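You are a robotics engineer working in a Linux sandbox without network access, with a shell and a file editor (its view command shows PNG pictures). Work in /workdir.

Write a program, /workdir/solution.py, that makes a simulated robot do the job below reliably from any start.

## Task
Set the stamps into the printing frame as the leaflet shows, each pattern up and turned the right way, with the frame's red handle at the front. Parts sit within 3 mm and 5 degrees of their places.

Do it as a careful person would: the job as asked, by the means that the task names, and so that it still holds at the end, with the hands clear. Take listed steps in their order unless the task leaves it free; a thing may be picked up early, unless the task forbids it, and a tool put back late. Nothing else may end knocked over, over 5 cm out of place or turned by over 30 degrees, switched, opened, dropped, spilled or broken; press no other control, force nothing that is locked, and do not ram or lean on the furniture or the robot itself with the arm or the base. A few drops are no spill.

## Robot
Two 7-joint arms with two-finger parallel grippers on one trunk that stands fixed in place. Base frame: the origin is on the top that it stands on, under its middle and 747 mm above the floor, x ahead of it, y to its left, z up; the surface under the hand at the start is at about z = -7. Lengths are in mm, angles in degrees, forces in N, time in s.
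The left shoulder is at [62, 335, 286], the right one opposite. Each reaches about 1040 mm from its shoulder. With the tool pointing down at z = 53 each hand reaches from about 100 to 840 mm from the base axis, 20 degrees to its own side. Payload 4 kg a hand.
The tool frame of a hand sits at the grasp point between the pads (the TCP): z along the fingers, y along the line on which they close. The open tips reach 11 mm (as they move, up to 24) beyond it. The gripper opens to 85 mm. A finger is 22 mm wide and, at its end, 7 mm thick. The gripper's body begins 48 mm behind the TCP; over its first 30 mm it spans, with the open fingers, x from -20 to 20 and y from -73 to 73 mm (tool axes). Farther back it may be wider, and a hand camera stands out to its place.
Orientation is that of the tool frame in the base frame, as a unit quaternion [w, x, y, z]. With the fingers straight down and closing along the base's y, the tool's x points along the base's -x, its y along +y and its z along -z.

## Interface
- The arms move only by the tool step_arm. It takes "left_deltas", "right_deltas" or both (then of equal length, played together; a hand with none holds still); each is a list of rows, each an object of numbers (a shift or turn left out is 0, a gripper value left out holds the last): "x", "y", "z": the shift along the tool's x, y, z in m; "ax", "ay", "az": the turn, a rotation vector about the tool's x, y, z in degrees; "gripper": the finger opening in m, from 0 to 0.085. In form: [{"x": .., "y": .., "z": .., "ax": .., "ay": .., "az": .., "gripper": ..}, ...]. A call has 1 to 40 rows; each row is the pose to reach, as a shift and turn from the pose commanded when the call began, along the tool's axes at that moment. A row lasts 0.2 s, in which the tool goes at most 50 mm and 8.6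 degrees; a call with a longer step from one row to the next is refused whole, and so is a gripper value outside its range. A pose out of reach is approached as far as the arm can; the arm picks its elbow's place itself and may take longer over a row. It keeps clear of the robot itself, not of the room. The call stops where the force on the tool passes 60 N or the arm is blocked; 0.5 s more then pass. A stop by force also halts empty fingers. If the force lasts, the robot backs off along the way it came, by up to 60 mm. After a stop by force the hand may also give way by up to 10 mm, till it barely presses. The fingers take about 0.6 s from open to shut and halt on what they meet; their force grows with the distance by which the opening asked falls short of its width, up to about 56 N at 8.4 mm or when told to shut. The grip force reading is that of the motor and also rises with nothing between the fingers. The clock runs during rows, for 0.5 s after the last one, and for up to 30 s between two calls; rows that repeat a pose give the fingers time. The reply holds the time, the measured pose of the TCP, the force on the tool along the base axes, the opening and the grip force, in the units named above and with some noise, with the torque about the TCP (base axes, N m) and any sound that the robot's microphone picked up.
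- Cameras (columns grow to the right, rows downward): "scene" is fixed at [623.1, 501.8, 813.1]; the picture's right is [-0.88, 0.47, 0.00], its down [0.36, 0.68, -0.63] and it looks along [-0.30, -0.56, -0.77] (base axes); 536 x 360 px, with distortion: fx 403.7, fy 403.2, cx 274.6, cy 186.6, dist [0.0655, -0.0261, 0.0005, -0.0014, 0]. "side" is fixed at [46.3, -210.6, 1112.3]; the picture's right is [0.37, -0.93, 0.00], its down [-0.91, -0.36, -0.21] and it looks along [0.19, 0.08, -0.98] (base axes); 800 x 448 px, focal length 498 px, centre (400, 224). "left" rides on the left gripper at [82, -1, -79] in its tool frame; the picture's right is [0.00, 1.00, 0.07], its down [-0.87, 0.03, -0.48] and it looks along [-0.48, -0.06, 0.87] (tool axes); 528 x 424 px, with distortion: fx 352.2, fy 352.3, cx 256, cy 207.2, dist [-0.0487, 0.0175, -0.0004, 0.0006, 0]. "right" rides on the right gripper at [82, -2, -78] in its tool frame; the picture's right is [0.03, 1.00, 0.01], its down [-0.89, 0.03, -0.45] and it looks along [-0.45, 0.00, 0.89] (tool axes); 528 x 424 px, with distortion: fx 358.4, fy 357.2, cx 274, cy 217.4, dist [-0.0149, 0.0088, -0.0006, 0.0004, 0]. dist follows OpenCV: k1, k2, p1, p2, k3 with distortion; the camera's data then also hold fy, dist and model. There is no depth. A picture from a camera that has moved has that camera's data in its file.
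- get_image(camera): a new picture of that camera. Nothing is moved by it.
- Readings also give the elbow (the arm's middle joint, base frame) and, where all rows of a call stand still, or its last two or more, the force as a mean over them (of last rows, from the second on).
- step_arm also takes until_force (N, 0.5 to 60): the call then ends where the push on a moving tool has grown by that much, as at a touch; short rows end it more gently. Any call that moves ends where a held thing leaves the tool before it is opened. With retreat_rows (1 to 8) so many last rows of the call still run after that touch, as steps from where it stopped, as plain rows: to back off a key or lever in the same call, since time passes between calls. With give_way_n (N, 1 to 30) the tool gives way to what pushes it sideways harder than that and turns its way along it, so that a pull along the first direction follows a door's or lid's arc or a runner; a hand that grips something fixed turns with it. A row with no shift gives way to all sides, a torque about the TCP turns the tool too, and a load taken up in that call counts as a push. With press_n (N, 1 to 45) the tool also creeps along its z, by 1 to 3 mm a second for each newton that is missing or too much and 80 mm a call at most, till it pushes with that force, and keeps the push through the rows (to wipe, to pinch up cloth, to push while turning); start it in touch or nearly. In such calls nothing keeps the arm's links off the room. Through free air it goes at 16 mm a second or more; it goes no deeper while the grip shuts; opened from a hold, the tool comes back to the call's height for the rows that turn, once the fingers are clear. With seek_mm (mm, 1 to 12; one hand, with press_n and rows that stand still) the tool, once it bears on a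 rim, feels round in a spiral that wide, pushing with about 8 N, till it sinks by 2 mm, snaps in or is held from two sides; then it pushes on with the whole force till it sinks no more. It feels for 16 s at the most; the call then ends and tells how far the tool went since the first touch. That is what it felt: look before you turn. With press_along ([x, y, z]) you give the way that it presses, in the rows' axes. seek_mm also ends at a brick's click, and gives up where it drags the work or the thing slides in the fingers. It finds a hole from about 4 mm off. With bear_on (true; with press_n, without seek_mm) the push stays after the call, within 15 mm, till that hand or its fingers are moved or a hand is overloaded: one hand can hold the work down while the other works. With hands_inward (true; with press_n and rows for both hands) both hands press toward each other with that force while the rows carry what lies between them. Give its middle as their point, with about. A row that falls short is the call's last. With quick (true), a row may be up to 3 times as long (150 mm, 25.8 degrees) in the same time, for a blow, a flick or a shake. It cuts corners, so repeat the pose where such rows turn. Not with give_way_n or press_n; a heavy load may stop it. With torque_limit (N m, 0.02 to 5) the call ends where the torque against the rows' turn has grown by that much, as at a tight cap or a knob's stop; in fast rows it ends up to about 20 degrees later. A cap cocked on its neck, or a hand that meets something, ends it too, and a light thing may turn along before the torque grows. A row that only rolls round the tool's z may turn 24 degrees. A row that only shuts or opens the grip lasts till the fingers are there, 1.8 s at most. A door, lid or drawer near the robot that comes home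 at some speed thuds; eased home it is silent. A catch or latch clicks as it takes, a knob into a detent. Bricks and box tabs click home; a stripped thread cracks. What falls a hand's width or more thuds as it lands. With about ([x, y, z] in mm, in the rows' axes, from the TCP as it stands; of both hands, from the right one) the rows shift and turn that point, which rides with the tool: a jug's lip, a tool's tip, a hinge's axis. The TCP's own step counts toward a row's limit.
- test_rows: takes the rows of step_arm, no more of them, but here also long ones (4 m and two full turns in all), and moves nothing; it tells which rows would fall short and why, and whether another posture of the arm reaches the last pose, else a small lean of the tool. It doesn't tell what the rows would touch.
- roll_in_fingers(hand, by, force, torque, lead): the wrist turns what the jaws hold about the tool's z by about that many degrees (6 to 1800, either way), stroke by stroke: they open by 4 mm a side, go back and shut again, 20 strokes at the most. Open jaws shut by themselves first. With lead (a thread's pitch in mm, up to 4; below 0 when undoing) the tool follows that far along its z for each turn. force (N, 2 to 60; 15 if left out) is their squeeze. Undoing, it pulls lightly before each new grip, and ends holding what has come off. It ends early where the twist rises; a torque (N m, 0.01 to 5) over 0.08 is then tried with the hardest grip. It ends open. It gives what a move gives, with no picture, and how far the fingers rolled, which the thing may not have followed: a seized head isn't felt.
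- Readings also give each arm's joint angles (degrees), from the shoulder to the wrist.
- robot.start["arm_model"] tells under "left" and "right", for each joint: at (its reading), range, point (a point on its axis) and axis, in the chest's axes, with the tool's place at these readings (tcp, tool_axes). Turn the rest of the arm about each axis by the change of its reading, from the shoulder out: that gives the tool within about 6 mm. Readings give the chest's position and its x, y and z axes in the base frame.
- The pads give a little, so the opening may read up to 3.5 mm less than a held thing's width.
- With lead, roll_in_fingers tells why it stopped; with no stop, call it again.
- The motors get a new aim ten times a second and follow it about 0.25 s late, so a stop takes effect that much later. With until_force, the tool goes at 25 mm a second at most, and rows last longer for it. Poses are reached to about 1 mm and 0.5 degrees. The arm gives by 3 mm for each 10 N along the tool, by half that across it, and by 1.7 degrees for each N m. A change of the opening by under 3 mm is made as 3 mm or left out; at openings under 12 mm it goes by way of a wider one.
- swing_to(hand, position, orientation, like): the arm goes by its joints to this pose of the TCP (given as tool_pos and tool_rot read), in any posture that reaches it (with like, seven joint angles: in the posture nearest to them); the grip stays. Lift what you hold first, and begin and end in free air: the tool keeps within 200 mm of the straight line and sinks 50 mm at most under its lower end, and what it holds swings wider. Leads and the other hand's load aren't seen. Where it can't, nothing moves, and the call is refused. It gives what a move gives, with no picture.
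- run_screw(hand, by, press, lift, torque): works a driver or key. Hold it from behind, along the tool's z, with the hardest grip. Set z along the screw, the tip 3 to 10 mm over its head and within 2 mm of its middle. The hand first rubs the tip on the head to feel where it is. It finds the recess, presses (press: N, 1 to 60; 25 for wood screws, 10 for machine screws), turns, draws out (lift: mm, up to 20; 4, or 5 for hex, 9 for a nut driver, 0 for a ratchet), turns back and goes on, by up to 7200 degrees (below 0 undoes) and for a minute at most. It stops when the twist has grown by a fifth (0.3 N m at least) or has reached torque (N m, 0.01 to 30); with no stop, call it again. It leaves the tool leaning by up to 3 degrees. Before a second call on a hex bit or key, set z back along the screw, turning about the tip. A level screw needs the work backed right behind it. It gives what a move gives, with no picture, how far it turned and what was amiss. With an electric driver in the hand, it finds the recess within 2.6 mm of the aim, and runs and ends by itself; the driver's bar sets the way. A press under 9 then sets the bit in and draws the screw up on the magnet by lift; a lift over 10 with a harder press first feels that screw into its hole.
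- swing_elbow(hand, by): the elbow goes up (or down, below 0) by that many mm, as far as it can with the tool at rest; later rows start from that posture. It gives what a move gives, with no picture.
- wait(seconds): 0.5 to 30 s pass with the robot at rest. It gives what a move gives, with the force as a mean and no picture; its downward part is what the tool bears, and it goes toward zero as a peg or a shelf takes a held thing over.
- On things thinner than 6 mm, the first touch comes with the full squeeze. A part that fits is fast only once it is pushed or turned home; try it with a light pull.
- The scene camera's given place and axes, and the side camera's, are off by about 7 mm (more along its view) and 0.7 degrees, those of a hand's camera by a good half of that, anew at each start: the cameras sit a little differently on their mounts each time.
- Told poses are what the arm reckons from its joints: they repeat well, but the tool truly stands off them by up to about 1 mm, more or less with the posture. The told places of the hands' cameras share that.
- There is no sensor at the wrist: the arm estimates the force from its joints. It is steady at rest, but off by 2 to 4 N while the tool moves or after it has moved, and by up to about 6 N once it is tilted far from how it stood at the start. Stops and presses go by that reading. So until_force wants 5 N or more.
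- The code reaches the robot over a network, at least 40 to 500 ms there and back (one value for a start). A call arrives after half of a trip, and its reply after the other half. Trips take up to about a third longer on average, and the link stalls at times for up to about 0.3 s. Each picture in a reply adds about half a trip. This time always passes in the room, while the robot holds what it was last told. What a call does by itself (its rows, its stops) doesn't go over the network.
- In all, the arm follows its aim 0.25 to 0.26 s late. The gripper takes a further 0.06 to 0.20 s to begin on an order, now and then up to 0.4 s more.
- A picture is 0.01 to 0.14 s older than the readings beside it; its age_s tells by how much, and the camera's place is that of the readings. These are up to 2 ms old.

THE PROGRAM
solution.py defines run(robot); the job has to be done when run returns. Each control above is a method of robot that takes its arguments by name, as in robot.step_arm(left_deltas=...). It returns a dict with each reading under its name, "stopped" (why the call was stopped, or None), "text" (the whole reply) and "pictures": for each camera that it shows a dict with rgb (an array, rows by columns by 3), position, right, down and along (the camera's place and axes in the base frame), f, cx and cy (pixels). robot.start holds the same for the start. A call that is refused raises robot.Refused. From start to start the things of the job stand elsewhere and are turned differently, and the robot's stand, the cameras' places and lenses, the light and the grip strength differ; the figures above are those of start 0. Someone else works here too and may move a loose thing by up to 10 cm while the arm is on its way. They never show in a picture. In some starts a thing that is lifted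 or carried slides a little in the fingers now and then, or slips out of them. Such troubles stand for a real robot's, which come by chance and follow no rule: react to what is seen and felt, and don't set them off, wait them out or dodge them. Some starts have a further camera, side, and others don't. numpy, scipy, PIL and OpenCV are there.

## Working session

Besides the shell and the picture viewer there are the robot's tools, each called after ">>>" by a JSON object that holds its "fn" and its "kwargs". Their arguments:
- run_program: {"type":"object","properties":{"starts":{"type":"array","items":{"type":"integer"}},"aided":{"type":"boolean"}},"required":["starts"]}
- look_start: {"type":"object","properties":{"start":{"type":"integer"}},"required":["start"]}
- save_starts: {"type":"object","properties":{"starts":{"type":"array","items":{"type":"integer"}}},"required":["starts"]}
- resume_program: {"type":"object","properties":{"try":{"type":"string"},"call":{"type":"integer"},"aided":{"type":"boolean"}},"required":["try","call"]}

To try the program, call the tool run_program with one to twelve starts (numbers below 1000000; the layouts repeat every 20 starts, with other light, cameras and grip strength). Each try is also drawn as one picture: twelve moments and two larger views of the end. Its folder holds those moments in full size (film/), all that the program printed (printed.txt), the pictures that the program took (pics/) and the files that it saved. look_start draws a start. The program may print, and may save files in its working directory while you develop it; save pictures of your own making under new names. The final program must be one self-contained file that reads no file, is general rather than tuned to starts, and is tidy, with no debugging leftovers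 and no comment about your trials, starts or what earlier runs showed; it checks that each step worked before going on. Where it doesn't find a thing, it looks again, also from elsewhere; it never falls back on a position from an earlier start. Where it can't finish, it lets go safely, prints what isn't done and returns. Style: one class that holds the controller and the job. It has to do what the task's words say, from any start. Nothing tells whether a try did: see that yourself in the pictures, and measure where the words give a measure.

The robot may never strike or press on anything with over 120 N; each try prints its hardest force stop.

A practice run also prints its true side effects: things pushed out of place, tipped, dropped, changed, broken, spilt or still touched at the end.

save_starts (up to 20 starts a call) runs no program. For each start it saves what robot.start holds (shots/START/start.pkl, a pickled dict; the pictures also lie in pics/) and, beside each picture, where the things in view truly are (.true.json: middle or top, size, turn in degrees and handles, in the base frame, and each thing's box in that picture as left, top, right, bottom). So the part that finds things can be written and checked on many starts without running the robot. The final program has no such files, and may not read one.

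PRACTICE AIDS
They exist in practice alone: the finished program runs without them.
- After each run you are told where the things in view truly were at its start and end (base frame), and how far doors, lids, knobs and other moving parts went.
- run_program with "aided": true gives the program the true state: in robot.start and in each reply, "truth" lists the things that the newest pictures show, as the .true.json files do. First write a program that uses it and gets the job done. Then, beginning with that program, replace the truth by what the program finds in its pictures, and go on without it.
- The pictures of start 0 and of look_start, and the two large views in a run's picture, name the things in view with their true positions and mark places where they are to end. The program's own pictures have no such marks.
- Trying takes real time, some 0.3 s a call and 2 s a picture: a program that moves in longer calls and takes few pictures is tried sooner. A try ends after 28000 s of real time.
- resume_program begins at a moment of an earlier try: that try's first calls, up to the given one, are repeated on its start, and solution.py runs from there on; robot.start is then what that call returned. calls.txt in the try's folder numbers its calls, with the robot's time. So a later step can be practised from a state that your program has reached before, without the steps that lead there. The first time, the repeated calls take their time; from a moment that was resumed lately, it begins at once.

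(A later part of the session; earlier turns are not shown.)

```bash
cd /workdir && sed -n 420,900p src/d_job.py
```

```text
        needed = Counter(kind for pocket, (kind, _) in enumerate(self.design) if pocket not in self.seated)
        return needed - Counter(piece.kind for piece in self.loose)

    def note_all(self, view):
        if in_sight(view, transform(self.frame, FRAME_EDGES[:, :3] * self.scale)).mean() > 0.7:
            if self.track_frame(view, afield=True):
                self.note_seats(view, range(len(POCKETS)))
        self.note_pieces(view)
        self.note_strays(view)

    def sweep(self, distance, side=None):
        """Views of the table round the frame, for as long as a piece is missing."""
        spots = transform(self.frame, [(270, 90, 0), (270, -130, 0), (0, -220, 0), (-270, -130, 0), (-270, 90, 0)])
        for spot in spots if self.lost_at is None else [self.lost_at, self.frame[:3, 3], *spots]:
            view = self.missing() and self.look_at(spot, distance, side=side, lean=28)
            if view:
                yield view

    def search(self):
        """Looks from more and more sides till every piece that is still needed is found."""
        for distance, side in ((300, None), (280, 0), (380, 120), (300, -120)):
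            for view in self.sweep(distance, side):
                self.note_all(view)

    # ------------------------------------------------------------ planning a transfer

    def above(self, pose, grip):
        """The tool's pose from which it goes straight down to a piece at this pose."""
        return shifted(pose @ grip, max(self.table + CARRY_HEIGHT - pose[2, 3], 35) * UP)

    def seatings(self, hand, grip, pocket):
        """Cost and pose for each way to seat a piece so gripped with the fingers over the rails."""
        seat, period = self.seat_in(self.frame, pocket), SYMMETRY[self.design[pocket][0]]
        for yaw in range(0, 360, period):
            pose = seat @ make_pose(rotation=turn(z=yaw))
            if abs((pose @ grip)[:3, 1] @ self.frame[:3, 1]) > 0.9:
                cost = max(self.strain(hand, pose @ grip), self.strain(hand, self.above(pose, grip)))
                if np.isfinite(cost) and not self.was_refused(hand, self.above(pose, grip)):
                    yield cost + 2 * np.linalg.norm((pose @ grip - self.tool(hand))[:3, 0]), pose

    def grasps(self, pieces):
        """The ways to take one of these pieces that are within an arm's reach."""
        for piece, hand in itertools.product(pieces, self.hands):
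            for grip, width, cost in grips(piece.kind, self.scale):
                hover = self.above(piece.pose, grip)
                cost += max(self.strain(hand, piece.pose @ grip), self.strain(hand, hover))
                if np.isfinite(cost) and not self.was_refused(hand, hover):
                    cost += 12 * (hand in self.parked) + 0.02 * apart(hover, self.tool(hand))
                    yield Record(piece=piece, hand=hand, grip=grip, width=width, hover=hover, pocket=None, goal=None,
                                 cost=cost - 15 * self.is_at(hand, hover, 15, 8))

    def transfers(self, pieces, pockets):
        for grasp, pocket in itertools.product(self.grasps(pieces), pockets):
            if self.design[pocket][0] == grasp.piece.kind:
                for cost, goal in self.seatings(grasp.hand, grasp.grip, pocket):
                    yield Record(**{**vars(grasp), "cost": grasp.cost + cost, "pocket": pocket, "goal": goal})

    def cheapest(self, plans):
        """The best of these plans that leaves the hand room, with the opening to come down with; or None."""
        best = None
        for plan in sorted(plans, key=lambda plan: plan.cost):
            if best and best.cost <= plan.cost:
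                break
            solids = self.obstacles(without=plan.piece)
            poses = [plan.piece.pose @ plan.grip, plan.hover]
            ends = [] if plan.goal is None else [plan.goal @ plan.grip]
            if ends and clearances(ends, hand_skin(plan.width + 8), solids).min() < 0.3:
                continue
            for spare in (16, 10, 6):
                points = hand_skin(plan.width + spare)
                if clearances(poses, points, solids).min() > 1 + spare / 8:
                    plan.opening = plan.width + spare
                    plan.cost += 2 * (16 - spare) + 0.5 * (40 - clearances(poses + ends, points, self.room()).min())
                    best = plan if best is None or plan.cost < best.cost else best
                    break
        return best

    def suits(self, piece, pockets):
        return any(self.design[pocket][0] == piece.kind for pocket in pockets)

    def plan(self, pockets):
        """A transfer into one of these pockets, or a grasp that sets aside a piece that is awkward or in the way."""
        astray = [piece for piece in self.loose if piece.pose[2, 3] > self.table + 6]
        wanted = [piece for piece in self.loose if self.suits(piece, pockets)]
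        beside = (piece for piece, other in itertools.product(self.loose, wanted) if piece is not other
                  and clearances(piece.pose, self.piece_skin(piece.kind), [self.piece_solid(other)])[0] < 20)
        return (self.cheapest(self.grasps(astray)) or self.cheapest(self.transfers(wanted, pockets))
                or self.cheapest(self.grasps(wanted)) or self.cheapest(self.grasps(beside)))

    # ------------------------------------------------------------ handling

    def look_again(self, hand, piece):
        """Measures a piece, and those round it, from where the hand is; returns the pieces so seen."""
        known = self.loose = [other for other in self.loose if other is not piece]
        view = self.look(hand)
        again = fit_piece(view, piece.kind, piece.pose, self.scale)
        if abs(piece.pose[2, 3] - self.table) > 3 or not again.good:
            again = fit_askew(view, piece.kind, piece.pose, self.scale)
        if again.good:
            self.add_loose(again)
        else:
            self.lost_at = self.face_of(piece)
        self.note_pieces(view)
        return [seen for seen in self.loose if all(seen is not other for other in known)]

    def approach(self, pockets):
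        """Brings a hand over a piece that a new picture shows there, and returns the plan for it."""
        fresh, searches = [], 0
        for _ in range(60):
            plan = self.plan(pockets)
            if plan is None and searches == 3:
                break
            if plan is None:
                searches, self.refused = searches + 1, []
                self.loose = [piece for piece in self.loose if not self.suits(piece, pockets)]
                self.search()
            elif any(plan.piece is piece for piece in fresh) and self.is_at(plan.hand, plan.hover, 15, 8):
                return plan
            elif self.travel(plan.hand, plan.hover, plan.opening, [plan.piece.pose @ plan.grip]):
                fresh = self.look_again(plan.hand, plan.piece)
        raise RuntimeError("the next piece can't be found or can't be reached")

    def pick(self, plan):
        """Takes the piece and lifts it; False if the fingers didn't get it."""
        hand, piece, goal = plan.hand, plan.piece, plan.piece.pose @ plan.grip
        over = shifted(goal, (RELIEF_TOP * self.scale - TIP_HEIGHT + 3) * piece.pose[:3, 2])
        self.straight(hand, over, gap=plan.opening)
        if apart(self.tool(hand), over) > (plan.opening - plan.width) / 7:
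            self.straight(hand, over)
        self.straight(hand, goal, 5, until_force=12)
        if self.is_at(hand, goal, 3, 2):
            self.set_gap(hand, max(plan.width - 12, 0))
            if abs(self.gap(hand) - plan.width) < 4:
                self.held = Record(hand=hand, kind=piece.kind, grip=plan.grip, width=plan.width)
                self.loose = [other for other in self.loose if other is not piece]
            else:
                self.set_gap(hand, plan.opening)
        if not self.held:
            self.refused.append((hand, plan.hover))
        self.straight(hand, plan.hover)
        return self.holds(hand)

    def still_held(self, hand):
        if self.holds(hand) and self.gap(hand) < self.held.width - 5:
            self.held, self.lost_at = None, np.array([*self.tool(hand)[:2, 3], self.frame[2, 3]])
        return self.holds(hand)

    def check_grip(self, view):
        """Measures how the piece lies in the fingers, between which it can slide and tip."""
        kind, pose = self.held.kind, view.tool @ inverse(self.held.grip)
        across = np.round(np.abs(self.held.grip[:3, 1]))
        freedom = np.r_[np.where(across, 0.7, 3), np.where(across, 4, 0.3)]
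        fit = fit_piece(view, kind, pose, self.scale, freedom)
        if fit.quality < 0.8 or not fit.good:
            steps = lattice(np.r_[11 * (1 - across), 21 * across], np.r_[11 * (1 - across), 7 * across].astype(int))
            pose = search_edges(view, EDGES[kind], pose, self.scale, steps, 0.6)
            fit = max(fit, fit_piece(view, kind, pose, self.scale, freedom), key=lambda fit: fit.quality + fit.likeness)
        if fit.quality > 0.62 and fit.likeness > 0.5:
            self.held.grip = inverse(fit.pose) @ view.tool
            return True
        return False

    def release(self, hand):
        """Lets go and rises; returns the pose in which the piece was left."""
        grip, pose = self.held.grip, self.tool(hand) @ inverse(self.held.grip)
        self.set_gap(hand, self.held.width + 8)
        self.held = None
        self.straight(hand, self.above(pose, grip))
        return pose

    def corner_first(self, goal, pocket, signs):
        """Tool poses that dip one corner of the piece into the pocket, lay it against two walls and right it."""
        half = half_size(self.held.kind) * self.scale
        tilts = signs * ((2.1, 15) if self.held.kind == "strip" else (7.5, 7.5))
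        rim = self.frame @ make_pose((*np.multiply(POCKETS[pocket], self.scale) + signs * half, 0))
        from_corner = inverse(shifted(rim, -POCKET_DEPTH * self.scale * UP)) @ goal
        return np.array([rim @ make_pose((*signs * (x, y), z), turn(-tilts[1] * across, tilts[0] * along)) @ from_corner
                         for x, y, z, along, across in CORNER_FIRST])

    def way_in(self, hand, goal, pocket):
        """Of the four corners, the one that suits the arm and nudges the frame back to where it stood."""
        points, solids = hand_skin(self.held.width), self.obstacles()
        drift = transform(inverse(self.frame), self.home[:3, 3])[:2]
        ways = []
        for signs in rectangle(1, 1):
            poses = self.corner_first(goal, pocket, signs)
            cost = (self.strain(hand, poses[4]) + 100 * (clearances(poses, points, solids).min() < 0)
                    - clearances(poses, points, self.room(), 15).min() - signs @ np.clip(drift, -5, 5))
            ways.append((cost, np.concatenate([self.line_to(hand, poses[0], 20), poses[1:]])))
        ways.sort(key=lambda way: way[0])
        return next((poses for _, poses in ways if "fall short" not in self.rehearse(hand, poses)), None)

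    def lower_onto(self, hand, goal):
        """Sinks till the held piece bears on something; True if that is at the goal's height."""
        for _ in range(2):
            depth = self.tool(hand)[2, 3] - goal[2, 3]
            self.straight(hand, shifted(self.tool(hand), -(depth + 2) * UP), 2.5 + depth / 15, until_force=10)
            if self.tool(hand)[2, 3] < goal[2, 3] + 2.5:
                return True
        return False

    def insert(self, hand, pocket):
        """Seats the held piece; False if it is still in the hand or lost."""
        for _ in range(5):
            _, seat = min(self.seatings(hand, self.held.grip, pocket), key=lambda way: way[0], default=(0, None))
            if seat is None:
                break
            arrived = self.travel(hand, self.above(seat, self.held.grip), None, [seat @ self.held.grip])
            if not self.still_held(hand):
                break
            if not arrived:
                continue
            view, in_frame = self.look(hand), inverse(self.frame) @ seat
            if not self.check_grip(view):
                break
            if not self.track_frame(self.past_load(view)):
                self.view_frame()
                continue
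            goal = self.frame @ in_frame @ self.held.grip
            if apart(goal, self.tool(hand)) > 6:
                continue
            way = self.way_in(hand, goal, pocket)
            if way is None:
                self.refused.append((hand, self.above(seat, self.held.grip)))
            elif self.play(hand, way, until_force=22) and self.lower_onto(hand, goal):
                self.release(hand)
                return True
            self.straight(hand, self.above(seat, self.held.grip))
        return False

    def resting_places(self, hand):
        """Free places on the table for the held piece; first those from which it can be taken to its pocket."""
        kind, grip = self.held.kind, self.held.grip
        pocket = min(set(range(len(POCKETS))) - self.seated, key=lambda pocket: self.design[pocket][0] != kind)
        solids, body = self.obstacles(), self.piece_skin(kind)
        face, fingers = body[body[:, 2] == body[:, 2].max()], hand_skin(self.held.width + 8)
        ground = cv2.convexHull(np.array(self.ground, np.float32))
        spots = grid(*(np.arange(axis.min(), axis.max(), 25) for axis in ground[:, 0].T), self.table).reshape(-1, 3)
        spots = [spot for spot in spots if cv2.pointPolygonTest(ground, spot[:2], False) > 0]
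        spots.sort(key=lambda spot: np.linalg.norm(spot - self.tool(hand)[:3, 3]))
        yaw, makeshift = heading((self.tool(hand) @ inverse(grip))[:, 0]), []
        for spot, change in itertools.product(spots, (0, 45, -45, 90, -90, 135, -135, 180)):
            pose = make_pose(spot, turn(z=yaw + change))
            room = clearances(pose, face, solids).min()
            if room > 8 and self.strain(hand, pose @ grip) < 25 and clearances(pose @ grip, fingers, solids).min() > 2:
                onward = room > 22 and self.cheapest(self.transfers([Record(kind=kind, pose=pose)], [pocket]))
                if onward and onward.cost < 50:
                    yield pose
                else:
                    makeshift.append(pose)
        yield from makeshift

    def set_aside(self, hand):
        """Sets the held piece on the table, to be taken anew; False if it was lost on the way."""
        for pose in itertools.islice(self.resting_places(hand), 12):
            if self.travel(hand, self.above(pose, self.held.grip), None, [pose @ self.held.grip]):
                if not self.still_held(hand):
                    return False
                measured = self.check_grip(self.look(hand))
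                self.straight(hand, shifted(pose @ self.held.grip, 35 * UP))
                if self.lower_onto(hand, pose @ self.held.grip) or not measured:
                    self.loose.append(Record(kind=self.held.kind, pose=pose))
                    self.release(hand)
                    return True
                self.straight(hand, self.above(pose, self.held.grip))
        raise RuntimeError("there is no free place to set a piece down")

    def deliver(self, plan):
        """Takes the held piece to its pocket, or else to a free place; False if it isn't known where it ended."""
        if plan.pocket is None or not self.insert(plan.hand, plan.pocket):
            return self.still_held(plan.hand) and self.set_aside(plan.hand)
        view = self.look(plan.hand)
        self.seated.add(plan.pocket)
        self.track_frame(view)
        self.note_seats(view, [plan.pocket])
        if plan.pocket not in self.seated:
            self.lost_at = self.seat_in(self.frame, plan.pocket)[:3, 3]
        return plan.pocket in self.seated

    def fill(self, pockets):
        """One attempt to get a piece into one of these pockets."""
        plan = self.approach(pockets)
        if self.pick(plan) and not (self.still_held(plan.hand) and self.deliver(plan)):
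            self.search()

    def work(self):
        self.locate_frame()
        if not any(self.measure() for _ in range(3)):
            raise RuntimeError("the frame couldn't be measured")
        self.study_leaflet()
        for view in self.sweep(340):
            self.note_pieces(view)
        for _ in range(3 * len(POCKETS)):
            self.fill(next(set(step) - self.seated for step in STEPS if set(step) - self.seated))
            if len(self.seated) == len(POCKETS):
                self.note_all(self.view_frame())
                if len(self.seated) == len(POCKETS):
                    return
        raise RuntimeError("too many attempts have failed")

    def withdraw(self):
        """Sets down what is still held, right where it is, and takes both hands away."""
        if self.held:
            hand = self.held.hand
            for _ in range(6):
                if not self.straight(hand, shifted(self.tool(hand), -80 * UP), 5, until_force=10):
                    break
            self.release(hand)
        for hand in HANDS:
            self.park(hand)

    def run(self):
        for task in (self.work, self.withdraw):
            try:
                task()
            except (RuntimeError, self.robot.Refused) as reason:
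                print(f"Stopped: {reason}.")
        undone = [name for pocket, name in enumerate(POCKET_NAMES) if pocket not in self.seated]
        print(f"Not set: {'; '.join(undone)}." if undone else "All stamps and both strips are set in the frame.")


def run(robot):
    Typesetter(robot).run()
```

```bash
cd /workdir && cat src/b_vision.py
```

```text
# ---------------------------------------------------------------- pictures

def sample(image, pixels):
    pixels = np.asarray(pixels, np.float32)
    flat = pixels.reshape(-1, pixels.shape[-2] if pixels.ndim > 2 else 1, 2)
    values = cv2.remap(image, flat, None, cv2.INTER_LINEAR)
    return values.reshape(pixels.shape[:-1] + image.shape[2:])


def told_camera(picture):
    axes = np.array([picture["right"], picture["down"], picture["along"]]).T
    return make_pose(picture["position"], Rotation.from_matrix(axes).as_matrix())


def make_view(picture):
    """A picture with its camera; 'free' marks the pixels that the hand doesn't hide."""
    rgb = cv2.GaussianBlur(picture["rgb"].astype(np.float32), None, 0.6)
    free = np.zeros(rgb.shape[:2], np.float32)
    free[3:-3, 3:-3] = 1
    return Record(rgb=rgb, grey=rgb.mean(2), red=np.log((rgb[..., 0] + 8) / (rgb[..., 1] + 8)), free=free,
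                  told=told_camera(picture), camera=told_camera(picture),
                  focal=np.array([picture["f"], picture.get("fy", picture["f"])]),
                  centre=np.array([picture["cx"], picture["cy"]]) - 0.5,
                  dist=np.array(picture.get("dist", np.zeros(5))))


def project(view, points, camera=None):
    local = transform(inverse(view.camera if camera is None else camera), points)
    depth = np.maximum(local[..., 2], 1.0)
    x, y = np.clip(local[..., 0] / depth, -9, 9), np.clip(local[..., 1] / depth, -9, 9)
    k1, k2, p1, p2, k3 = view.dist
    r2 = np.minimum(x * x + y * y, 2.0)
    gain = 1 + r2 * (k1 + r2 * (k2 + r2 * k3))
    bent = np.stack([x * gain + 2 * p1 * x * y + p2 * (r2 + 2 * x * x),
                     y * gain + 2 * p2 * x * y + p1 * (r2 + 2 * y * y)], -1)
    return bent * view.focal + view.centre


def in_sight(view, points):
    return sample(view.free, project(view, points)) > 0.99


def hiding(view, solids, rim=3):
    """The view with these solids (each given by its corners) masked out."""
    free = view.free.copy()
    for points in solids:
        hull = cv2.convexHull(np.round(project(view, points)).astype(np.int32))
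        cv2.fillConvexPoly(free, hull, 0)
        cv2.polylines(free, [hull], True, 0, 2 * rim)
    return Record(**{**vars(view), "free": free})


def plan_view(view, z, cell):
    """The part of the level plane z that the view shows: its points, their pixels and which are in sight."""
    eye = view.camera[:3, 3]
    span = np.linspace(-1.6, 1.6, 65) * (eye[2] - z)
    rough = grid(eye[0] + span, eye[1] + span, z)
    rough = np.vstack([rough[in_sight(view, rough)], eye])
    low, high = rough.min(0) - 20, rough.max(0) + 20
    points = grid(np.arange(low[0], high[0], cell), np.arange(low[1], high[1], cell), z)
    pixels = project(view, points)
    return points, pixels, sample(view.free, pixels) > 0.99


def correlation(first, second):
    first, second = first - first.mean(), second - second.mean()
    return float((first * second).sum() / (np.linalg.norm(first) * np.linalg.norm(second) + 1e-6))


def peaks(score, least, spacing):
    rows, columns = np.nonzero((score > least) & (score == ndimage.maximum_filter(score, spacing)))
    return sorted(zip(rows, columns), key=lambda at: -score[at])


# ---------------------------------------------------------------- fitting shapes to edges

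def edge_profiles(view, model, pose, scale, reach):
    """The picture's contrast across each visible model edge, and how the edge moves with the pose."""
    points = transform(pose, model[:, :3] * scale)
    tangents = model[:, 3:6] @ pose[:3, :3].T
    facing = (np.cross(tangents, pose[:3, 2]) * (view.camera[:3, 3] - points)).sum(1)
    wanted = model[:, 6] * facing >= 0
    keep = wanted & in_sight(view, points)
    if keep.sum() < 20:
        return None
    model, points, tangents = model[keep], points[keep], tangents[keep]
    pixels = project(view, points)
    along = project(view, points + tangents) - pixels
    along /= np.linalg.norm(along, axis=1, keepdims=True) + 1e-9
    outward = along[:, ::-1] * [-1, 1]
    slide = np.stack([((project(view, points + axis) - pixels) * outward).sum(1) for axis in pose[:3, :3].T], 1)
    half = int(2 * reach * np.median(np.linalg.norm(slide, axis=1))) + 6
    offsets = np.arange(-half - 1, half + 2) / 2
    across = pixels[:, None] + offsets[:, None] * outward[:, None]
    colour = sum(sample(view.rgb, across + step * along[:, None]) for step in (-1.2, 0, 1.2)) / 3
    change = colour[:, :-2] - colour[:, 2:]
    bright = model[:, 7:8]
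    contrast = np.where(bright == 0, np.sqrt((change ** 2).mean(2)), np.maximum(bright * change.mean(2), 0))
    contrast *= sample(view.free, across[:, 1:-1]) > 0.5
    strength = contrast ** 2 / (contrast ** 2 + (1.5 + 0.06 * colour[:, 1:-1].mean(2)) ** 2)
    doubt = np.hypot(model[:, 8] * slide[:, 2], model[:, 9] * np.linalg.norm(slide, axis=1))
    return Record(model=model, contrast=contrast, strength=strength, half=half, doubt=doubt,
                  shown=keep.sum() / wanted.sum(),
                  slope=np.hstack([slide, np.radians(np.cross(model[:, :3] * scale, slide))]))


def nudged(pose, step):
    return pose @ make_pose(step[:3], turn(*step[3:6]))


def search_edges(view, model, pose, scale, steps, blur):
    """The pose, of those that these steps (shift and turn, one a row) lead to, whose edges show best."""
    size = np.abs(model[:, :2]).max() * scale
    reach = np.abs(steps[:, :3]).max() * 1.5 + np.radians(np.abs(steps[:, 3:]).max()) * size
    seen = edge_profiles(view, model[::max(1, len(model) // 700)], pose, scale, reach)
    if seen is None:
        return pose
    width = 2 * blur * np.median(np.linalg.norm(seen.slope[:, :3], axis=1))
    strength = ndimage.gaussian_filter1d(seen.strength, width, axis=1)
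    index = np.clip(np.round(2 * seen.slope @ steps.T).astype(int) + seen.half, 0, 2 * seen.half)
    return nudged(pose, steps[np.take_along_axis(strength, index, 1).sum(0).argmax()])


def lattice(spans, counts):
    """Steps for search_edges: 2 * count + 1 values within each of the six spans."""
    axes = [np.linspace(-span, span, 2 * count + 1) for span, count in zip(spans, counts)]
    return np.stack(np.meshgrid(*axes), -1).reshape(-1, 6)


def fit_edges(view, model, pose, scale, freedom, reaches=(2.0, 1.0)):
    """Refines a pose; freedom is how far each of its three shifts and three turns may be off."""
    prior = np.diag(1 / np.maximum([*freedom, 0.2], 1e-4) ** 2)
    total = np.zeros(7)
    for reach in reaches:
        seen = edge_profiles(view, model, pose, scale, reach)
        if seen is None:
            return Record(pose=pose, quality=0.0, lead=0, shown=0.0, points=np.empty((0, 3)))
        before, at, after = seen.contrast[:, :-2], seen.contrast[:, 1:-1], seen.contrast[:, 2:]
        ridge = (at > before) & (at >= after)
        fraction = np.where(ridge, (after - before) / np.maximum(2 * (2 * at - before - after), 1e-6), 0)
        places = (np.arange(1, 2 * seen.half) - seen.half + fraction) / 2
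        merit = ridge * seen.strength[:, 1:-1] * np.sqrt(at / (at.max(1, keepdims=True) + 1e-6))
        slope = np.hstack([seen.slope, seen.model[:, 7:8]])  # the last unknown: how far white bleeds into black
        step = np.zeros(7)
        for spread in np.geomspace(seen.half / 4, 0.45, 8):
            variance = spread ** 2 + seen.doubt ** 2
            miss = places - (slope @ step)[:, None]
            pull = merit * np.exp(-miss ** 2 / (2 * variance[:, None]))
            aim = (pull * places).sum(1) / (pull.sum(1) + 1e-9)
            weighted = slope.T * (pull.sum(1) / (pull.sum(1) + 0.15) / (4 * variance))
            step = np.linalg.solve(weighted @ slope + prior, weighted @ aim - prior @ total)
        pose = nudged(pose, step)
        total[:6] += step[:6]
    near = np.abs(places - (slope @ step)[:, None]) < 0.9 + seen.doubt[:, None]
    found = (merit * near).max(1) > 0.25
    return Record(pose=pose, quality=found.mean(), lead=found.sum() - (~found).sum(), shown=seen.shown,
                  points=seen.model[found, :3])


# ---------------------------------------------------------------- finding things

def likeness(view, kind, pose, scale):
    """How well (up to 1) the view shows this piece's white pattern on black at this pose."""
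    x, y = half_size(kind) - 2.5
    face = grid(np.linspace(-x, x, int(1.5 * x)), np.linspace(-y, y, int(1.5 * y)), RELIEF_TOP - 0.5)
    points = transform(pose, face * scale)
    seen = in_sight(view, points)
    if seen.mean() < 0.3 or (view.camera[:3, 3] - points[0, 0]) @ pose[:3, 2] < 0:
        return 0.0
    grey, white = sample(view.grey, project(view, points))[seen], pattern(kind, face)[seen]
    if np.average(grey, weights=white ** 2 + 1e-9) < 1.3 * np.average(grey, weights=(1 - white) ** 2):
        return 0.0
    return correlation(np.sqrt(grey), white)


def fit_piece(view, kind, pose, scale, freedom=(4, 4, 0.5, 0, 0, 6), sunk=False):
    """Refines a piece's pose; the lower edges of one that is sunk in a pocket don't show."""
    model = EDGES[kind][EDGES[kind][:, 2] > POCKET_DEPTH * sunk]
    piece = fit_edges(view, model, pose, scale, freedom, (3.0, 1.0))
    if kind == "strip":
        # A strip fits nearly as well one dash farther along; only its ends tell.
        rivals = [fit_edges(view, model, piece.pose @ make_pose((step * scale, 0, 0)), scale, freedom)
                  for step in (-DASH_PITCH, DASH_PITCH)]
        piece = max([piece] + rivals, key=lambda fit: fit.lead + 12 * (fit is piece))
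    piece.kind, piece.likeness = kind, likeness(view, kind, piece.pose, scale)
    piece.good = piece.likeness > 0.72 and piece.quality > 0.62
    return piece


def stamp_guesses(points, grey, seen, cell):
    """Kind, place and heading wherever the plan view resembles a stamp's pattern."""
    span = np.arange(-11, 12) * cell
    patch = grid(span, span)
    disc = (np.linalg.norm(patch, axis=2) < 16.3).astype(np.float32)
    mean, square = (cv2.filter2D(image, -1, disc / disc.sum()) for image in (grey, grey * grey))
    spread = np.sqrt((np.maximum(square - mean ** 2, 0) + (0.03 * mean) ** 2 + 1e-3) * disc.sum())
    options = [(kind, yaw) for kind in STAMPS for yaw in range(0, SYMMETRY[kind], 10)]
    best, choice = np.zeros_like(grey), np.zeros(grey.shape, int)
    for number, (kind, yaw) in enumerate(options):
        template = pattern(kind, patch @ turn(z=yaw))
        template = (template - np.average(template, weights=disc)) * disc
        score = cv2.filter2D(grey, -1, template / np.linalg.norm(template))
        choice[score > best] = number
        best = np.maximum(best, score)
    best *= (cv2.filter2D(seen.astype(np.float32), -1, disc / disc.sum()) > 0.9) / spread
    return [(options[choice[at]][0], points[at], options[choice[at]][1]) for at in peaks(best, 0.6, 11)[:60]]


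def strip_guesses(view, points, grey, seen, cell, scale):
    """Kind, place and heading wherever white dashes line up so that only one place of a strip explains them."""
    ground = cv2.morphologyEx(grey, cv2.MORPH_OPEN, cv2.getStructuringElement(cv2.MORPH_ELLIPSE, (9, 9)))
    top = cv2.dilate(grey, np.ones((5, 5), np.uint8))
    labels, _ = ndimage.label(seen & (grey > 1.2 * ground) & (grey > (ground + top) / 2))
    dashes = []
    for number, box in enumerate(ndimage.find_objects(labels), 1):
        blob = points[box][labels[box] == number]
        if 45 < len(blob) * cell ** 2 < 160:
            spread, axes = np.linalg.eigh(np.cov(blob.T / scale))
            if 3.6 < np.sqrt(spread[2]) < 5.8 and spread[1] < 6.5:
                dashes.append((blob.mean(0), axes[:, 2]))
    if not dashes:
        return []
    middles, axes = map(np.array, zip(*dashes))
    between = (middles[:, None] - middles) / scale
    length = np.linalg.norm(between, axis=2)
    linked = (np.abs(length - DASH_PITCH) < 3.5) & (np.abs((between * axes).sum(2)) > 0.95 * length)
    count, chains = connected_components(linked & linked.T)
    guesses = []
    for chain in (middles[chains == number] for number in range(count)):
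        if not 3 <= len(chain) <= DASHES:
            continue
        axis = np.linalg.svd(chain - chain.mean(0))[2][0]
        pitch, missing = axis * DASH_PITCH * scale, DASHES - len(chain)
        beyond = chain.mean(0) + np.outer([-1, 1], pitch) * (len(chain) / 2 + 0.85)
        ends = in_sight(view, beyond)
        if not missing or ends.sum() == 1:
            guesses.append(("strip", chain.mean(0) + pitch * missing / 2 * (1 if ends[0] else -1), heading(axis)))
    return guesses


def piece_guesses(view, floor, scale):
    """Kind and rough pose of what looks like a piece that lies pattern up at about this height."""
    cell, rise = 1.5, (RELIEF_TOP - 0.5) * scale
    points, pixels, seen = plan_view(view, floor + rise, cell * scale)
    blur = 0.4 * cell * view.focal[0] / (view.camera[2, 3] - floor)
    grey = np.sqrt(sample(cv2.GaussianBlur(view.grey, None, blur), pixels))
    return [(kind, make_pose(place - rise * UP, turn(z=yaw))) for kind, place, yaw
            in strip_guesses(view, points, grey, seen, cell, scale) + stamp_guesses(points, grey, seen, cell)]


def find_pieces(view, floor, scale, freedom=(4, 4, 0.5, 0, 0, 6)):
    """The pieces that lie flat and pattern up at this height."""
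    pieces = []
    for kind, pose in piece_guesses(view, floor, scale):
        if all(apart(pose, other.pose) > 22 * scale for other in pieces):
            piece = fit_piece(view, kind, pose, scale, freedom)
            if piece.good:
                pieces.append(piece)
    return pieces


def fit_askew(view, kind, pose, scale):
    """Fits a piece whose face shows where this pose has it, but which may be tilted and nearer or farther."""
    face = make_pose(RELIEF_TOP * scale * UP)
    along = (-7, 0, 7) if kind == "strip" else (-22, 0, 22)
    fits = []
    for tilt in itertools.product((-22, 0, 22), along):
        fit = Record(pose=pose @ face @ make_pose(rotation=turn(*tilt)) @ inverse(face))
        for _ in range(2):
            fit = fit_piece(view, kind, fit.pose, scale, (8, 8, 8, 12, 12, 8), sunk=True)
        fits.append(fit)
    return max(fits, key=lambda fit: fit.quality + fit.likeness)


def handle_redness(view, pose, scale):
    """How much redder than the wood the handle's place is; None where it's out of sight."""
    handle = transform(pose, grid(np.linspace(-26, 26, 9), -FRAME_HALF[1] - np.array([4, 7, 10]), -4) * scale)
    wood = transform(pose, grid(np.linspace(-100, 100, 21), [-115, -83, -28, 28, 83, 115]) * scale)
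    handle, wood = (sample(view.red, project(view, at))[in_sight(view, at)] for at in (handle, wood))
    return np.percentile(handle, 75) - np.median(wood) if len(handle) > 8 and len(wood) > 8 else None


def frame_guesses(view, top, scale):
    """Poses at which the plan view has a brown patch of the frame's size on a paler ground."""
    cell = 6.0
    points, pixels, seen = plan_view(view, top, cell)
    seen = seen.astype(np.float32)
    red = sample(cv2.GaussianBlur(view.red - 0.25 * np.log(view.grey + 8), None, 2), pixels) * seen
    span = np.arange(-34, 35) * cell / scale
    best, choice = np.zeros_like(red), np.zeros_like(red)
    for yaw in range(0, 90, 5):
        out = np.abs(grid(span, span) @ turn(z=yaw)).max(2) - np.mean(FRAME_HALF)
        parts = []
        for zone in (out < 0, (out > -30) & (out < 0), (out > 8) & (out < 30)):
            kernel = zone.astype(np.float32) / zone.sum()
            share = cv2.filter2D(seen, -1, kernel, borderType=cv2.BORDER_CONSTANT)
            parts.append((cv2.filter2D(red, -1, kernel, borderType=cv2.BORDER_CONSTANT) / (share + 1e-4), share))
        (whole, _), (rim, rim_share), (ground, ground_share) = parts
        score = ((whole + rim) / 2 - ground) * (np.minimum(rim_share, ground_share) > 0.45)
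        choice[score > best] = yaw
        best = np.maximum(best, score)
    return [make_pose(points[at], turn(z=choice[at] + quarter)) for at in peaks(best, 0.08, 15)[:3]
            for quarter in (0, 90)]


def align_frame(view, model, pose, scale, size_doubt):
    """A frame's pose near this rough one at which its edges show best."""
    sight = pose[:3, :3].T @ (view.camera[:3, 3] - pose[:3, 3])
    for spans, counts, blur in (((21, 21, size_doubt, 0, 0, 6), (7, 7, 4, 0, 0, 3), 2.0),
                                ((4, 4, size_doubt / 4, 0, 0, 2), (4, 4, 3, 0, 0, 3), 0.8)):
        steps = lattice(spans, counts)
        steps[:, :3] = steps[:, :3] * [1, 1, 0] + steps[:, 2:3] * sight
        pose = search_edges(view, model, pose, scale, steps, blur)
    return pose


def find_frame(view, top, scale):
    """The empty frame's fit, or None. Its distance from the camera is as uncertain as the scale."""
    freedom = (5, 5, 8, 0.7, 0.7, 2)
    fits = [fit_edges(view, FRAME_EDGES, align_frame(view, FRAME_EDGES, pose, scale, 0.12), scale, freedom)
            for pose in frame_guesses(view, top, scale)]
    for fit in sorted(fits, key=lambda fit: -fit.quality):
        if fit.quality < 0.68 or fit.shown < 0.4:
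            continue
        ways = [fit.pose, fit.pose @ make_pose(rotation=turn(z=180))]
        redness = [handle_redness(view, way, scale) or 0 for way in ways]
        if max(redness) > 0.25:
            return fit_edges(view, FRAME_EDGES, ways[np.argmax(redness)], scale, freedom, (1.0,))
    return None


def calibrate(sightings, scale, table, table_doubt):
    """Hand camera corrections, table height and scale that best explain all sightings together.

    A sighting holds a view, the number of the thing seen, its rough pose, points of it and their pixels.
    """
    views = list({id(seen.view): seen.view for seen in sightings}.values())
    numbers = {id(view): number for number, view in enumerate(views)}
    things = {seen.thing: [*seen.pose[:2, 3], heading(seen.pose[:, 0])] for seen in sightings}
    start = np.concatenate([[table, scale], np.zeros(6 * (2 + len(views))), *things.values()])
    doubt = np.concatenate([[table_doubt, 0.1], np.tile([4, 4, 4, 0.45, 0.45, 0.45], 2),
                            np.tile([0.35, 0.35, 0.35, 0.04, 0.04, 0.04], len(views)),
                            np.tile([50, 50, 5], len(things))])

    def unpack(change):
        values = start + change * doubt
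        end = 2 + 6 * (2 + len(views))
        steps = [nudged(np.eye(4), step) for step in values[2:end].reshape(-1, 6)]
        places = {thing: make_pose((x, y, values[0]), turn(z=yaw))
                  for thing, (x, y, yaw) in zip(things, values[end:].reshape(-1, 3))}
        return Record(table=values[0], scale=values[1], mounts=dict(zip(HANDS, steps)), sway=steps[2:], places=places)

    def misses(change):
        guess = unpack(change)
        cameras = [view.told @ guess.mounts[view.hand] @ sway for view, sway in zip(views, guess.sway)]
        errors = np.concatenate([
            (project(seen.view, transform(guess.places[seen.thing], seen.points * guess.scale),
                     cameras[numbers[id(seen.view)]]) - seen.pixels).ravel() / 0.3 for seen in sightings])
        return np.concatenate([errors / (1 + (errors / 3) ** 2) ** 0.3, change])

    result = optimize.least_squares(misses, np.zeros(len(start)), max_nfev=40, ftol=1e-4)
    found = unpack(result.x)
    found.error = 0.3 * np.percentile(np.abs(result.fun[:-len(start)]), 85)
    return found


def sighting(view, fit, scale, thing):
    """What calibrate needs of a fit: some points of the thing, with z from the table up, and their pixels."""
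    if hasattr(fit, "kind"):
        points, lift = np.array([[*fit.points[:, :2].mean(0) * (fit.kind == "strip"), RELIEF_TOP - 1]]), 0
    else:
        points, lift = fit.points[::len(fit.points) // 16], FRAME_HEIGHT
    return Record(view=view, thing=thing, pose=fit.pose, points=points + lift * UP,
                  pixels=project(view, transform(fit.pose, points * scale)))


# ---------------------------------------------------------------- the leaflet

def dark_quadrangles(view):
    """Corner pixels, anticlockwise as seen, of the large dark four-sided patches."""
    for level in np.linspace(*np.percentile(view.grey[view.free > 0], [8, 92]), 9)[1:-1]:
        dark = cv2.morphologyEx((view.free * (view.grey < level)).astype(np.uint8), cv2.MORPH_OPEN, np.ones((3, 3)))
        for contour in cv2.findContours(dark, cv2.RETR_LIST, cv2.CHAIN_APPROX_NONE)[0]:
            area = cv2.contourArea(contour)
            if area > 4000:
                outline = cv2.approxPolyDP(contour, 0.12 * np.sqrt(area), True)
                if len(outline) == 4 and cv2.isContourConvex(outline):
                    yield outline[:, 0].astype(np.float32)


def read_panel(view, quadrangle):
    """Reads a quadrangle as the filled frame seen from above, if it is one with its handle at the first side."""
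    warp = cv2.getPerspectiveTransform(rectangle(*FRAME_HALF).astype(np.float32), quadrangle)
    grey = np.sqrt(view.grey)

    def pixels(points):
        return cv2.perspectiveTransform(np.ascontiguousarray(points[..., :2]), warp)

    def match(kind, yaw, place, play=4):
        x, y = half_size(kind).astype(int) - 3
        area = grid(np.arange(-x - play, x + play + 1), np.arange(-y - play, y + play + 1))
        template = pattern(kind, area[play:-play, play:-play] @ turn(z=yaw))
        picture = sample(grey, pixels(area + [*place, 0]))
        return cv2.matchTemplate(picture, cv2.GaussianBlur(template, None, 1), cv2.TM_CCOEFF_NORMED).max(), kind, yaw

    handle, wood = (np.median(sample(view.red, pixels(grid(np.linspace(-25, 25, 11), [y - 2, y, y + 2]))))
                    for y in (-FRAME_HALF[1] - 6, -FRAME_HALF[1] + 6))
    if handle < wood + 0.1 or min(match("strip", 0, place)[0] for place in SLOTS) < 0.55:
        return None
    ranked = [sorted(match(kind, yaw, place) for kind in STAMPS for yaw in range(0, SYMMETRY[kind], 90))
              for place in CELLS]
    if any(cell[-1][0] < max(0.62, cell[-2][0] + 0.1) for cell in ranked):
        return None
    return Record(design=[cell[-1][1:] for cell in ranked] + [("strip", 0)] * len(SLOTS), quadrangle=quadrangle,
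                  score=np.mean([cell[-1][0] for cell in ranked]))


def read_leaflet(view):
    """The kind and turn for each pocket, and the pose that the panel would have if drawn at full size."""
    panels = [read_panel(view, np.roll(quadrangle, start, axis=0))
              for quadrangle in dark_quadrangles(view) for start in range(4)]
    panel = max(filter(None, panels), key=lambda panel: panel.score, default=None)
    if panel:
        lens = np.array([[view.focal[0], 0, view.centre[0]], [0, view.focal[1], view.centre[1]], [0, 0, 1]])
        outline = np.c_[rectangle(*FRAME_HALF), np.zeros(4)]
        _, rotation, place = cv2.solvePnP(outline, panel.quadrangle, lens, view.dist, flags=cv2.SOLVEPNP_SQPNP)
        pose = view.camera @ make_pose(place.ravel(), turn(*np.degrees(rotation.ravel())))
        model = [edges(line @ turn(z=yaw)[:2, :2].T + place, 0, 4, bright=1)
                 for (kind, yaw), place in zip(panel.design, POCKETS) for line in relief(kind)]
        panel.pose = fit_edges(view, np.vstack(model + [edges(outline[:, :2], 0, 4)]), pose, 1,
                               (30, 30, 30, 10, 10, 5), (3, 2, 1)).pose
    return panel
```

```bash
cd /workdir && cat build.sh dev/trace.py dev/lib.py dev/show.sh dev/pv.py dev/ed.py; ls . dev tmp | head -150
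```

```text
#!/bin/sh
cd /workdir
if [ "$1" = final ]; then cat src/*.py > solution.py; else cat src/*.py dev/trace.py $1 > solution.py; fi
python -c "import ast;ast.parse(open('/workdir/solution.py').read())" && wc -l solution.py


# ================= development tracing (not part of the final program)
import time as _time, pickle as _pickle, traceback as _tb
np.set_printoptions(precision=2, suppress=True, linewidth=200)
def log(*a):
    with open('log.txt', 'a') as f: f.write(' '.join(str(x) for x in a) + '\n')
def _p(pose): return '(%.1f %.1f %.1f | %.1f t%.0f)' % (*pose[:3, 3], heading(pose[:, 0]), np.degrees(np.arccos(min(1, abs(pose[2, 2])))))
def _d(m): return '[%s]' % ' '.join('%.1f' % v for v in np.r_[m[:3, 3], turn_of(m)])
class _Count:
    def __init__(s, r): s._r, s.n = r, 0
    def __getattr__(s, k):
        v = getattr(s._r, k)
        if k in ('start', 'Refused'): return v
        def call(**a):
            s.n += 1; return v(**a)
        return call
class Traced(Typesetter):
    n = 0
    def play(self, hand, poses, gap=None, **o):
        r = super().play(hand, poses, gap, **o); R = self.readings; t = self.tool(hand)
        e = t @ inverse(poses[-1]); e[:3, 3] = t[:3, 3] - poses[-1][:3, 3]
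        log('   play #%d t=%.0f' % (self.robot.n, R['t']), hand[0], len(poses), _p(poses[-1]), 'e', _d(e), 'F', R[hand + '_contact_force'], 'gap', R[hand + '_finger_gap'], 'j7', R[hand + '_joint angles'][6], o or '', R['stopped'] or '', [l for l in R['text'].split('\n') if 'sound' in l.lower() or 'heard' in l.lower()] or '')
        return r
    def rehearse(self, hand, poses, gap=None):
        r = super().rehearse(hand, poses, gap)
        if 'fall short' in r: log('   UNREACH', hand, len(poses), _p(poses[-1]), r[:170])
        return r
    def follow_route(self, hand, goal, gap=None, onward=()):
        t = _time.time(); r = super().follow_route(hand, goal, gap, onward)
        if not r: log('  NOROUTE', hand, _p(goal), '%.1fs' % (_time.time() - t))
        return r
    def raise_elbow(self, hand):
        R = self.readings; a = self.tool(hand); super().raise_elbow(hand); Q = self.readings
        if R is not Q: log('   elbow t=%.0f' % Q['t'], np.round(R[hand + '_elbow']), np.round(Q[hand + '_elbow']), 'j7', Q[hand + '_joint angles'][6], Q['stopped'] or '')
    def state(self):
        return {k: v for k, v in vars(self).items() if k not in ('robot', 'readings')} | {'calls': self.robot.n, 'readings': {k: v for k, v in self.readings.items() if k != 'pictures'}}
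    def look(self, camera):
        reply = self.robot.get_image(camera=camera); pic = reply['pictures'][camera]; self.n += 1
        with open('v%03d.pkl' % self.n, 'wb') as f:
            _pickle.dump(dict(camera=camera, pic={**pic, 'rgb': cv2.imencode('.png', pic['rgb'])[1]}, state=self.state(), truth=reply.get('truth')), f)
        log('  look', self.n, camera, '#%d' % self.robot.n)
        return self.view_of(camera, pic)
    def measure(self):
        r = super().measure(); log('MEASURE' if r else 'MEASUREBAD', self.hands, '%.2f %.4f' % (self.table, self.scale), _p(self.frame), [_d(m) for m in self.mounts.values()]); return r
    def feel_frame(self, hand):
        r = super().feel_frame(hand); log('felt %.2f' % r); return r
    def study_leaflet(self):
        super().study_leaflet(); log('leaflet', _p(self.leaflet), 'in frame', _p(inverse(self.frame) @ self.leaflet), ' '.join('%s%d' % (k[:2], y) for k, y in self.design))
    def search(self, *a, **k):
        log('search' if k.get('thorough') is False else 'SEARCH', dict(self.missing())); r = super().search(*a, **k); log('searched', dict(self.missing()), len(self.loose)); return r
    def plan(self, pockets):
        t = _time.time(); p = super().plan(pockets)
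        log(' plan', *((p.piece.kind, _p(p.piece.pose), p.hand, 'pocket', p.pocket, 'cost %.0f' % p.cost, 'spare %.0f' % (p.opening - p.width), _p(p.grip)) if p else [None]), '%.1fs' % (_time.time() - t)); return p
    def fit_frame(self, view, *a, **k):
        f = super().fit_frame(view, *a, **k)
        log(*(('  frame q %.2f n %d' % (f.quality, len(f.points)), _d(inverse(self.frame) @ f.pose)) if f else ['  NOFRAME'])); return f
    def check_grip(self, view):
        g = self.held.grip; r = super().check_grip(view)
        f = fit_piece(view, self.held.kind, view.tool @ inverse(self.held.grip), self.scale, (.01,) * 6); m = g @ inverse(self.held.grip)
        log(('  grip' if np.linalg.norm(m[:3, 3]) < 3 and np.linalg.norm(turn_of(m)) < 3 else '  SLID') if r else '  GRIPBAD', 'q %.2f l %.2f' % (f.quality, f.likeness), _d(m)); return r
    def still_held(self, hand):
        h = self.held; r = super().still_held(hand)
        if h and not r: log('DROPPED', h.kind, _p(self.tool(hand)))
        return r
    def pick(self, plan):
        r = super().pick(plan); log('pick' if r else 'PICKFAIL', plan.piece.kind); return r
    def way_in(self, *a):
        log('WAYIN'); return super().way_in(*a)
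    def insert(self, hand, pocket):
        r = super().insert(hand, pocket); log('insert' if r else 'INSERTFAIL', pocket, 'held', bool(self.held)); return r
    def set_aside(self, hand, *a):
        log('ASIDE'); return super().set_aside(hand, *a)
    def note_strays(self, view):
        k = list(self.loose); t = _time.time(); super().note_strays(view)
        for p in self.loose:
            if all(p is not q for q in k): log('STRAY', p.kind, _p(p.pose), 'up %.2f q %.2f l %.2f' % (p.pose[2, 2], p.quality, p.likeness), '%.1fs' % (_time.time() - t))
    def note_seats(self, view, pockets):
        super().note_seats(view, pockets)
        for pocket in pockets:
            seat = self.seat_in(self.frame, pocket); f = fit_piece(view, self.design[pocket][0], seat, self.scale, (3, 3, 1.5, 0, 0, 3), sunk=True)
            log(('seat' if len(pockets) == 1 else 'final') if pocket in self.seated else 'SEATBAD' if len(pockets) == 1 else 'empty', pocket, 'q %.2f l %.2f' % (f.quality, f.likeness), _d(inverse(seat) @ f.pose))
_calibrate = calibrate
def calibrate(*a):
    r = _calibrate(*a); log('  calib error %.2f' % r.error); return r
def run(robot):
    t = _time.time(); job = Traced(_Count(robot))
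    try: job.run()
    except Exception: print(_tb.format_exc()); log(_tb.format_exc())
    words = Counter(l.split()[0] for l in open('log.txt') if l.split() and l.split()[0].isupper())
    print('seated', len(job.seated), 'real %.0f' % (_time.time() - t), 'pics', job.n, ' '.join('%s:%d' % w for w in words.items()))
import pickle,json,glob,time,sys
src=''.join(open(f).read() for f in sorted(glob.glob('/workdir/src/*.py')))
exec(compile(src,'/workdir/tmp/all.py','exec')); open('/workdir/tmp/all.py','w').write(src)
np.set_printoptions(precision=2,suppress=True,linewidth=170)
def quatR(q): return Rotation.from_quat([q[1],q[2],q[3],q[0]]).as_matrix()
def startview(s,h):
    d=pickle.load(open(f'/workdir/shots/{s}/start.pkl','rb'))
    v=make_view(d['pictures'][h]); tool=make_pose(d[h+'_tool_pos'],quatR(d[h+'_tool_rot']))
    return v,inverse(tool)@v.told
def loadview(f,s,gap=85):
    o=pickle.load(open(f,'rb')); h=list(o['pictures'])[0]
    v=make_view(o['pictures'][h]); v.hand=h; v.mount=startview(s,h)[1]; v.tool=v.told@inverse(v.mount)
    if 'last' in o: gap=o['last'][h+'_finger_gap']
    return hiding(v,[transform(v.tool,corners(*b)) for b in hand_boxes(gap)[:6]],8)
def draw(v,items,z=2):
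    im=cv2.resize((v.rgb*(0.55+0.45*v.free[...,None]))[:,:,::-1].clip(0,255).astype(np.uint8),None,fx=z,fy=z,interpolation=cv2.INTER_CUBIC)
    for fit,scale,label in items:
        if len(fit.points):
            for p in project(v,transform(fit.pose,fit.points*scale)): cv2.circle(im,tuple(np.round((p+.5)*z-.5).astype(int)),1 if z>1.5 else 0,(0,255,0),-1)
        cv2.putText(im,label,tuple((project(v,fit.pose[:3,3])*z).astype(int)),0,.4,(0,255,255),1)
    return im
def sheet(ims,n,name):
    ims=ims+[np.zeros_like(ims[0])]*(-len(ims)%n)
    cv2.imwrite(name,np.vstack([np.hstack(ims[i:i+n]) for i in range(0,len(ims),n)]))
def load(run,n):
    run=RUN(run)
    o=pickle.load(open(glob.glob(f'/workdir/runs/{run}/v{n:03d}.pkl')[0],'rb'))
    job=Typesetter.__new__(Typesetter); job.__dict__.update(o['state'])
    pic={**o['pic'],'rgb':cv2.imdecode(o['pic']['rgb'],1)}
    return job,job.view_of(o['camera'],pic)
def count(run): return len(glob.glob(f'/workdir/runs/{RUN(run)}/v*.pkl'))
def dd(m): return np.r_[m[:3,3],turn_of(m)]
def RUN(r):
    r=str(r).split('.'); return '%03d_start%s'%(int(r[0]),r[1] if len(r)>1 else '*')
#!/bin/sh
# usage: show.sh run start pattern [width]
grep -nE "$3" /workdir/runs/$(printf %03d $1)_start$2/log.txt | sed -e "s/{'until_force': \([0-9]*\)}/uf\1/" -e 's/array//g' -e 's/the force on the tool changed.*/touch/' -e 's/(1 is at the shoulder)//' -e 's/hand would fall short//' -e 's/: row [0-9, ]*(/ (/' -e 's/  */ /g' | cut -c1-${4:-190}
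import sys; sys.path.insert(0,'/workdir/dev')
from lib import *
ims=[]
for a in sys.argv[1:]:
    r,n=a.split(':')
    for k in n.split(','):
        job,v=load(r,int(k)); im=draw(v,[],1); cv2.putText(im,r+':'+k,(5,15),0,.5,(0,255,255)); ims.append(cv2.resize(im,(528,424)))
sheet(ims,min(3,len(ims)),'/workdir/tmp/pv.png')
import re
class F:
    def __init__(s,p): s.p='/workdir/'+p; s.t=open(s.p).read()
    def rep(s,a,b):
        assert s.t.count(a)==1,(s.t.count(a),a); s.t=s.t.replace(a,b); return s
    def fn(s,name,new):
        m=re.search(r'^( *)def %s\(.*\n(?:\1 +.*\n|\n(?=\n*\1 ))*'%name,s.t,re.M); assert m,name
        s.t=s.t[:m.start()]+(new.strip('\n')+'\n' if new.strip() else '')+(s.t[m.end():] if new.strip() else s.t[m.end():].lstrip('\n')); return s
    def save(s): open(s.p,'w').write(s.t)
.:
build.sh
dev
mont.py
pics
runs
shots
solution.py
src
start0
tmp

dev:
base.py
cam.py
ed.py
lib.py
pv.py
show.sh
t1.py
t10.py
t11.py
t12.py
t13.py
t14.py
t15.py
t2.py
t3.py
t4.py
t5.py
t6.py
t7.py
t8.py
t9.py
trace.py

tmp:
a.png
all.py
b.png
fits.pkl
m_left_0.png
m_left_1.png
m_left_2.png
m_right_0.png
m_right_1.png
m_right_2.png
m_scene_0.png
m_scene_1.png
m_scene_2.png
m_side_0.png
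m_side_1.png
m_side_2.png
m_side_3.png
pv.png
```

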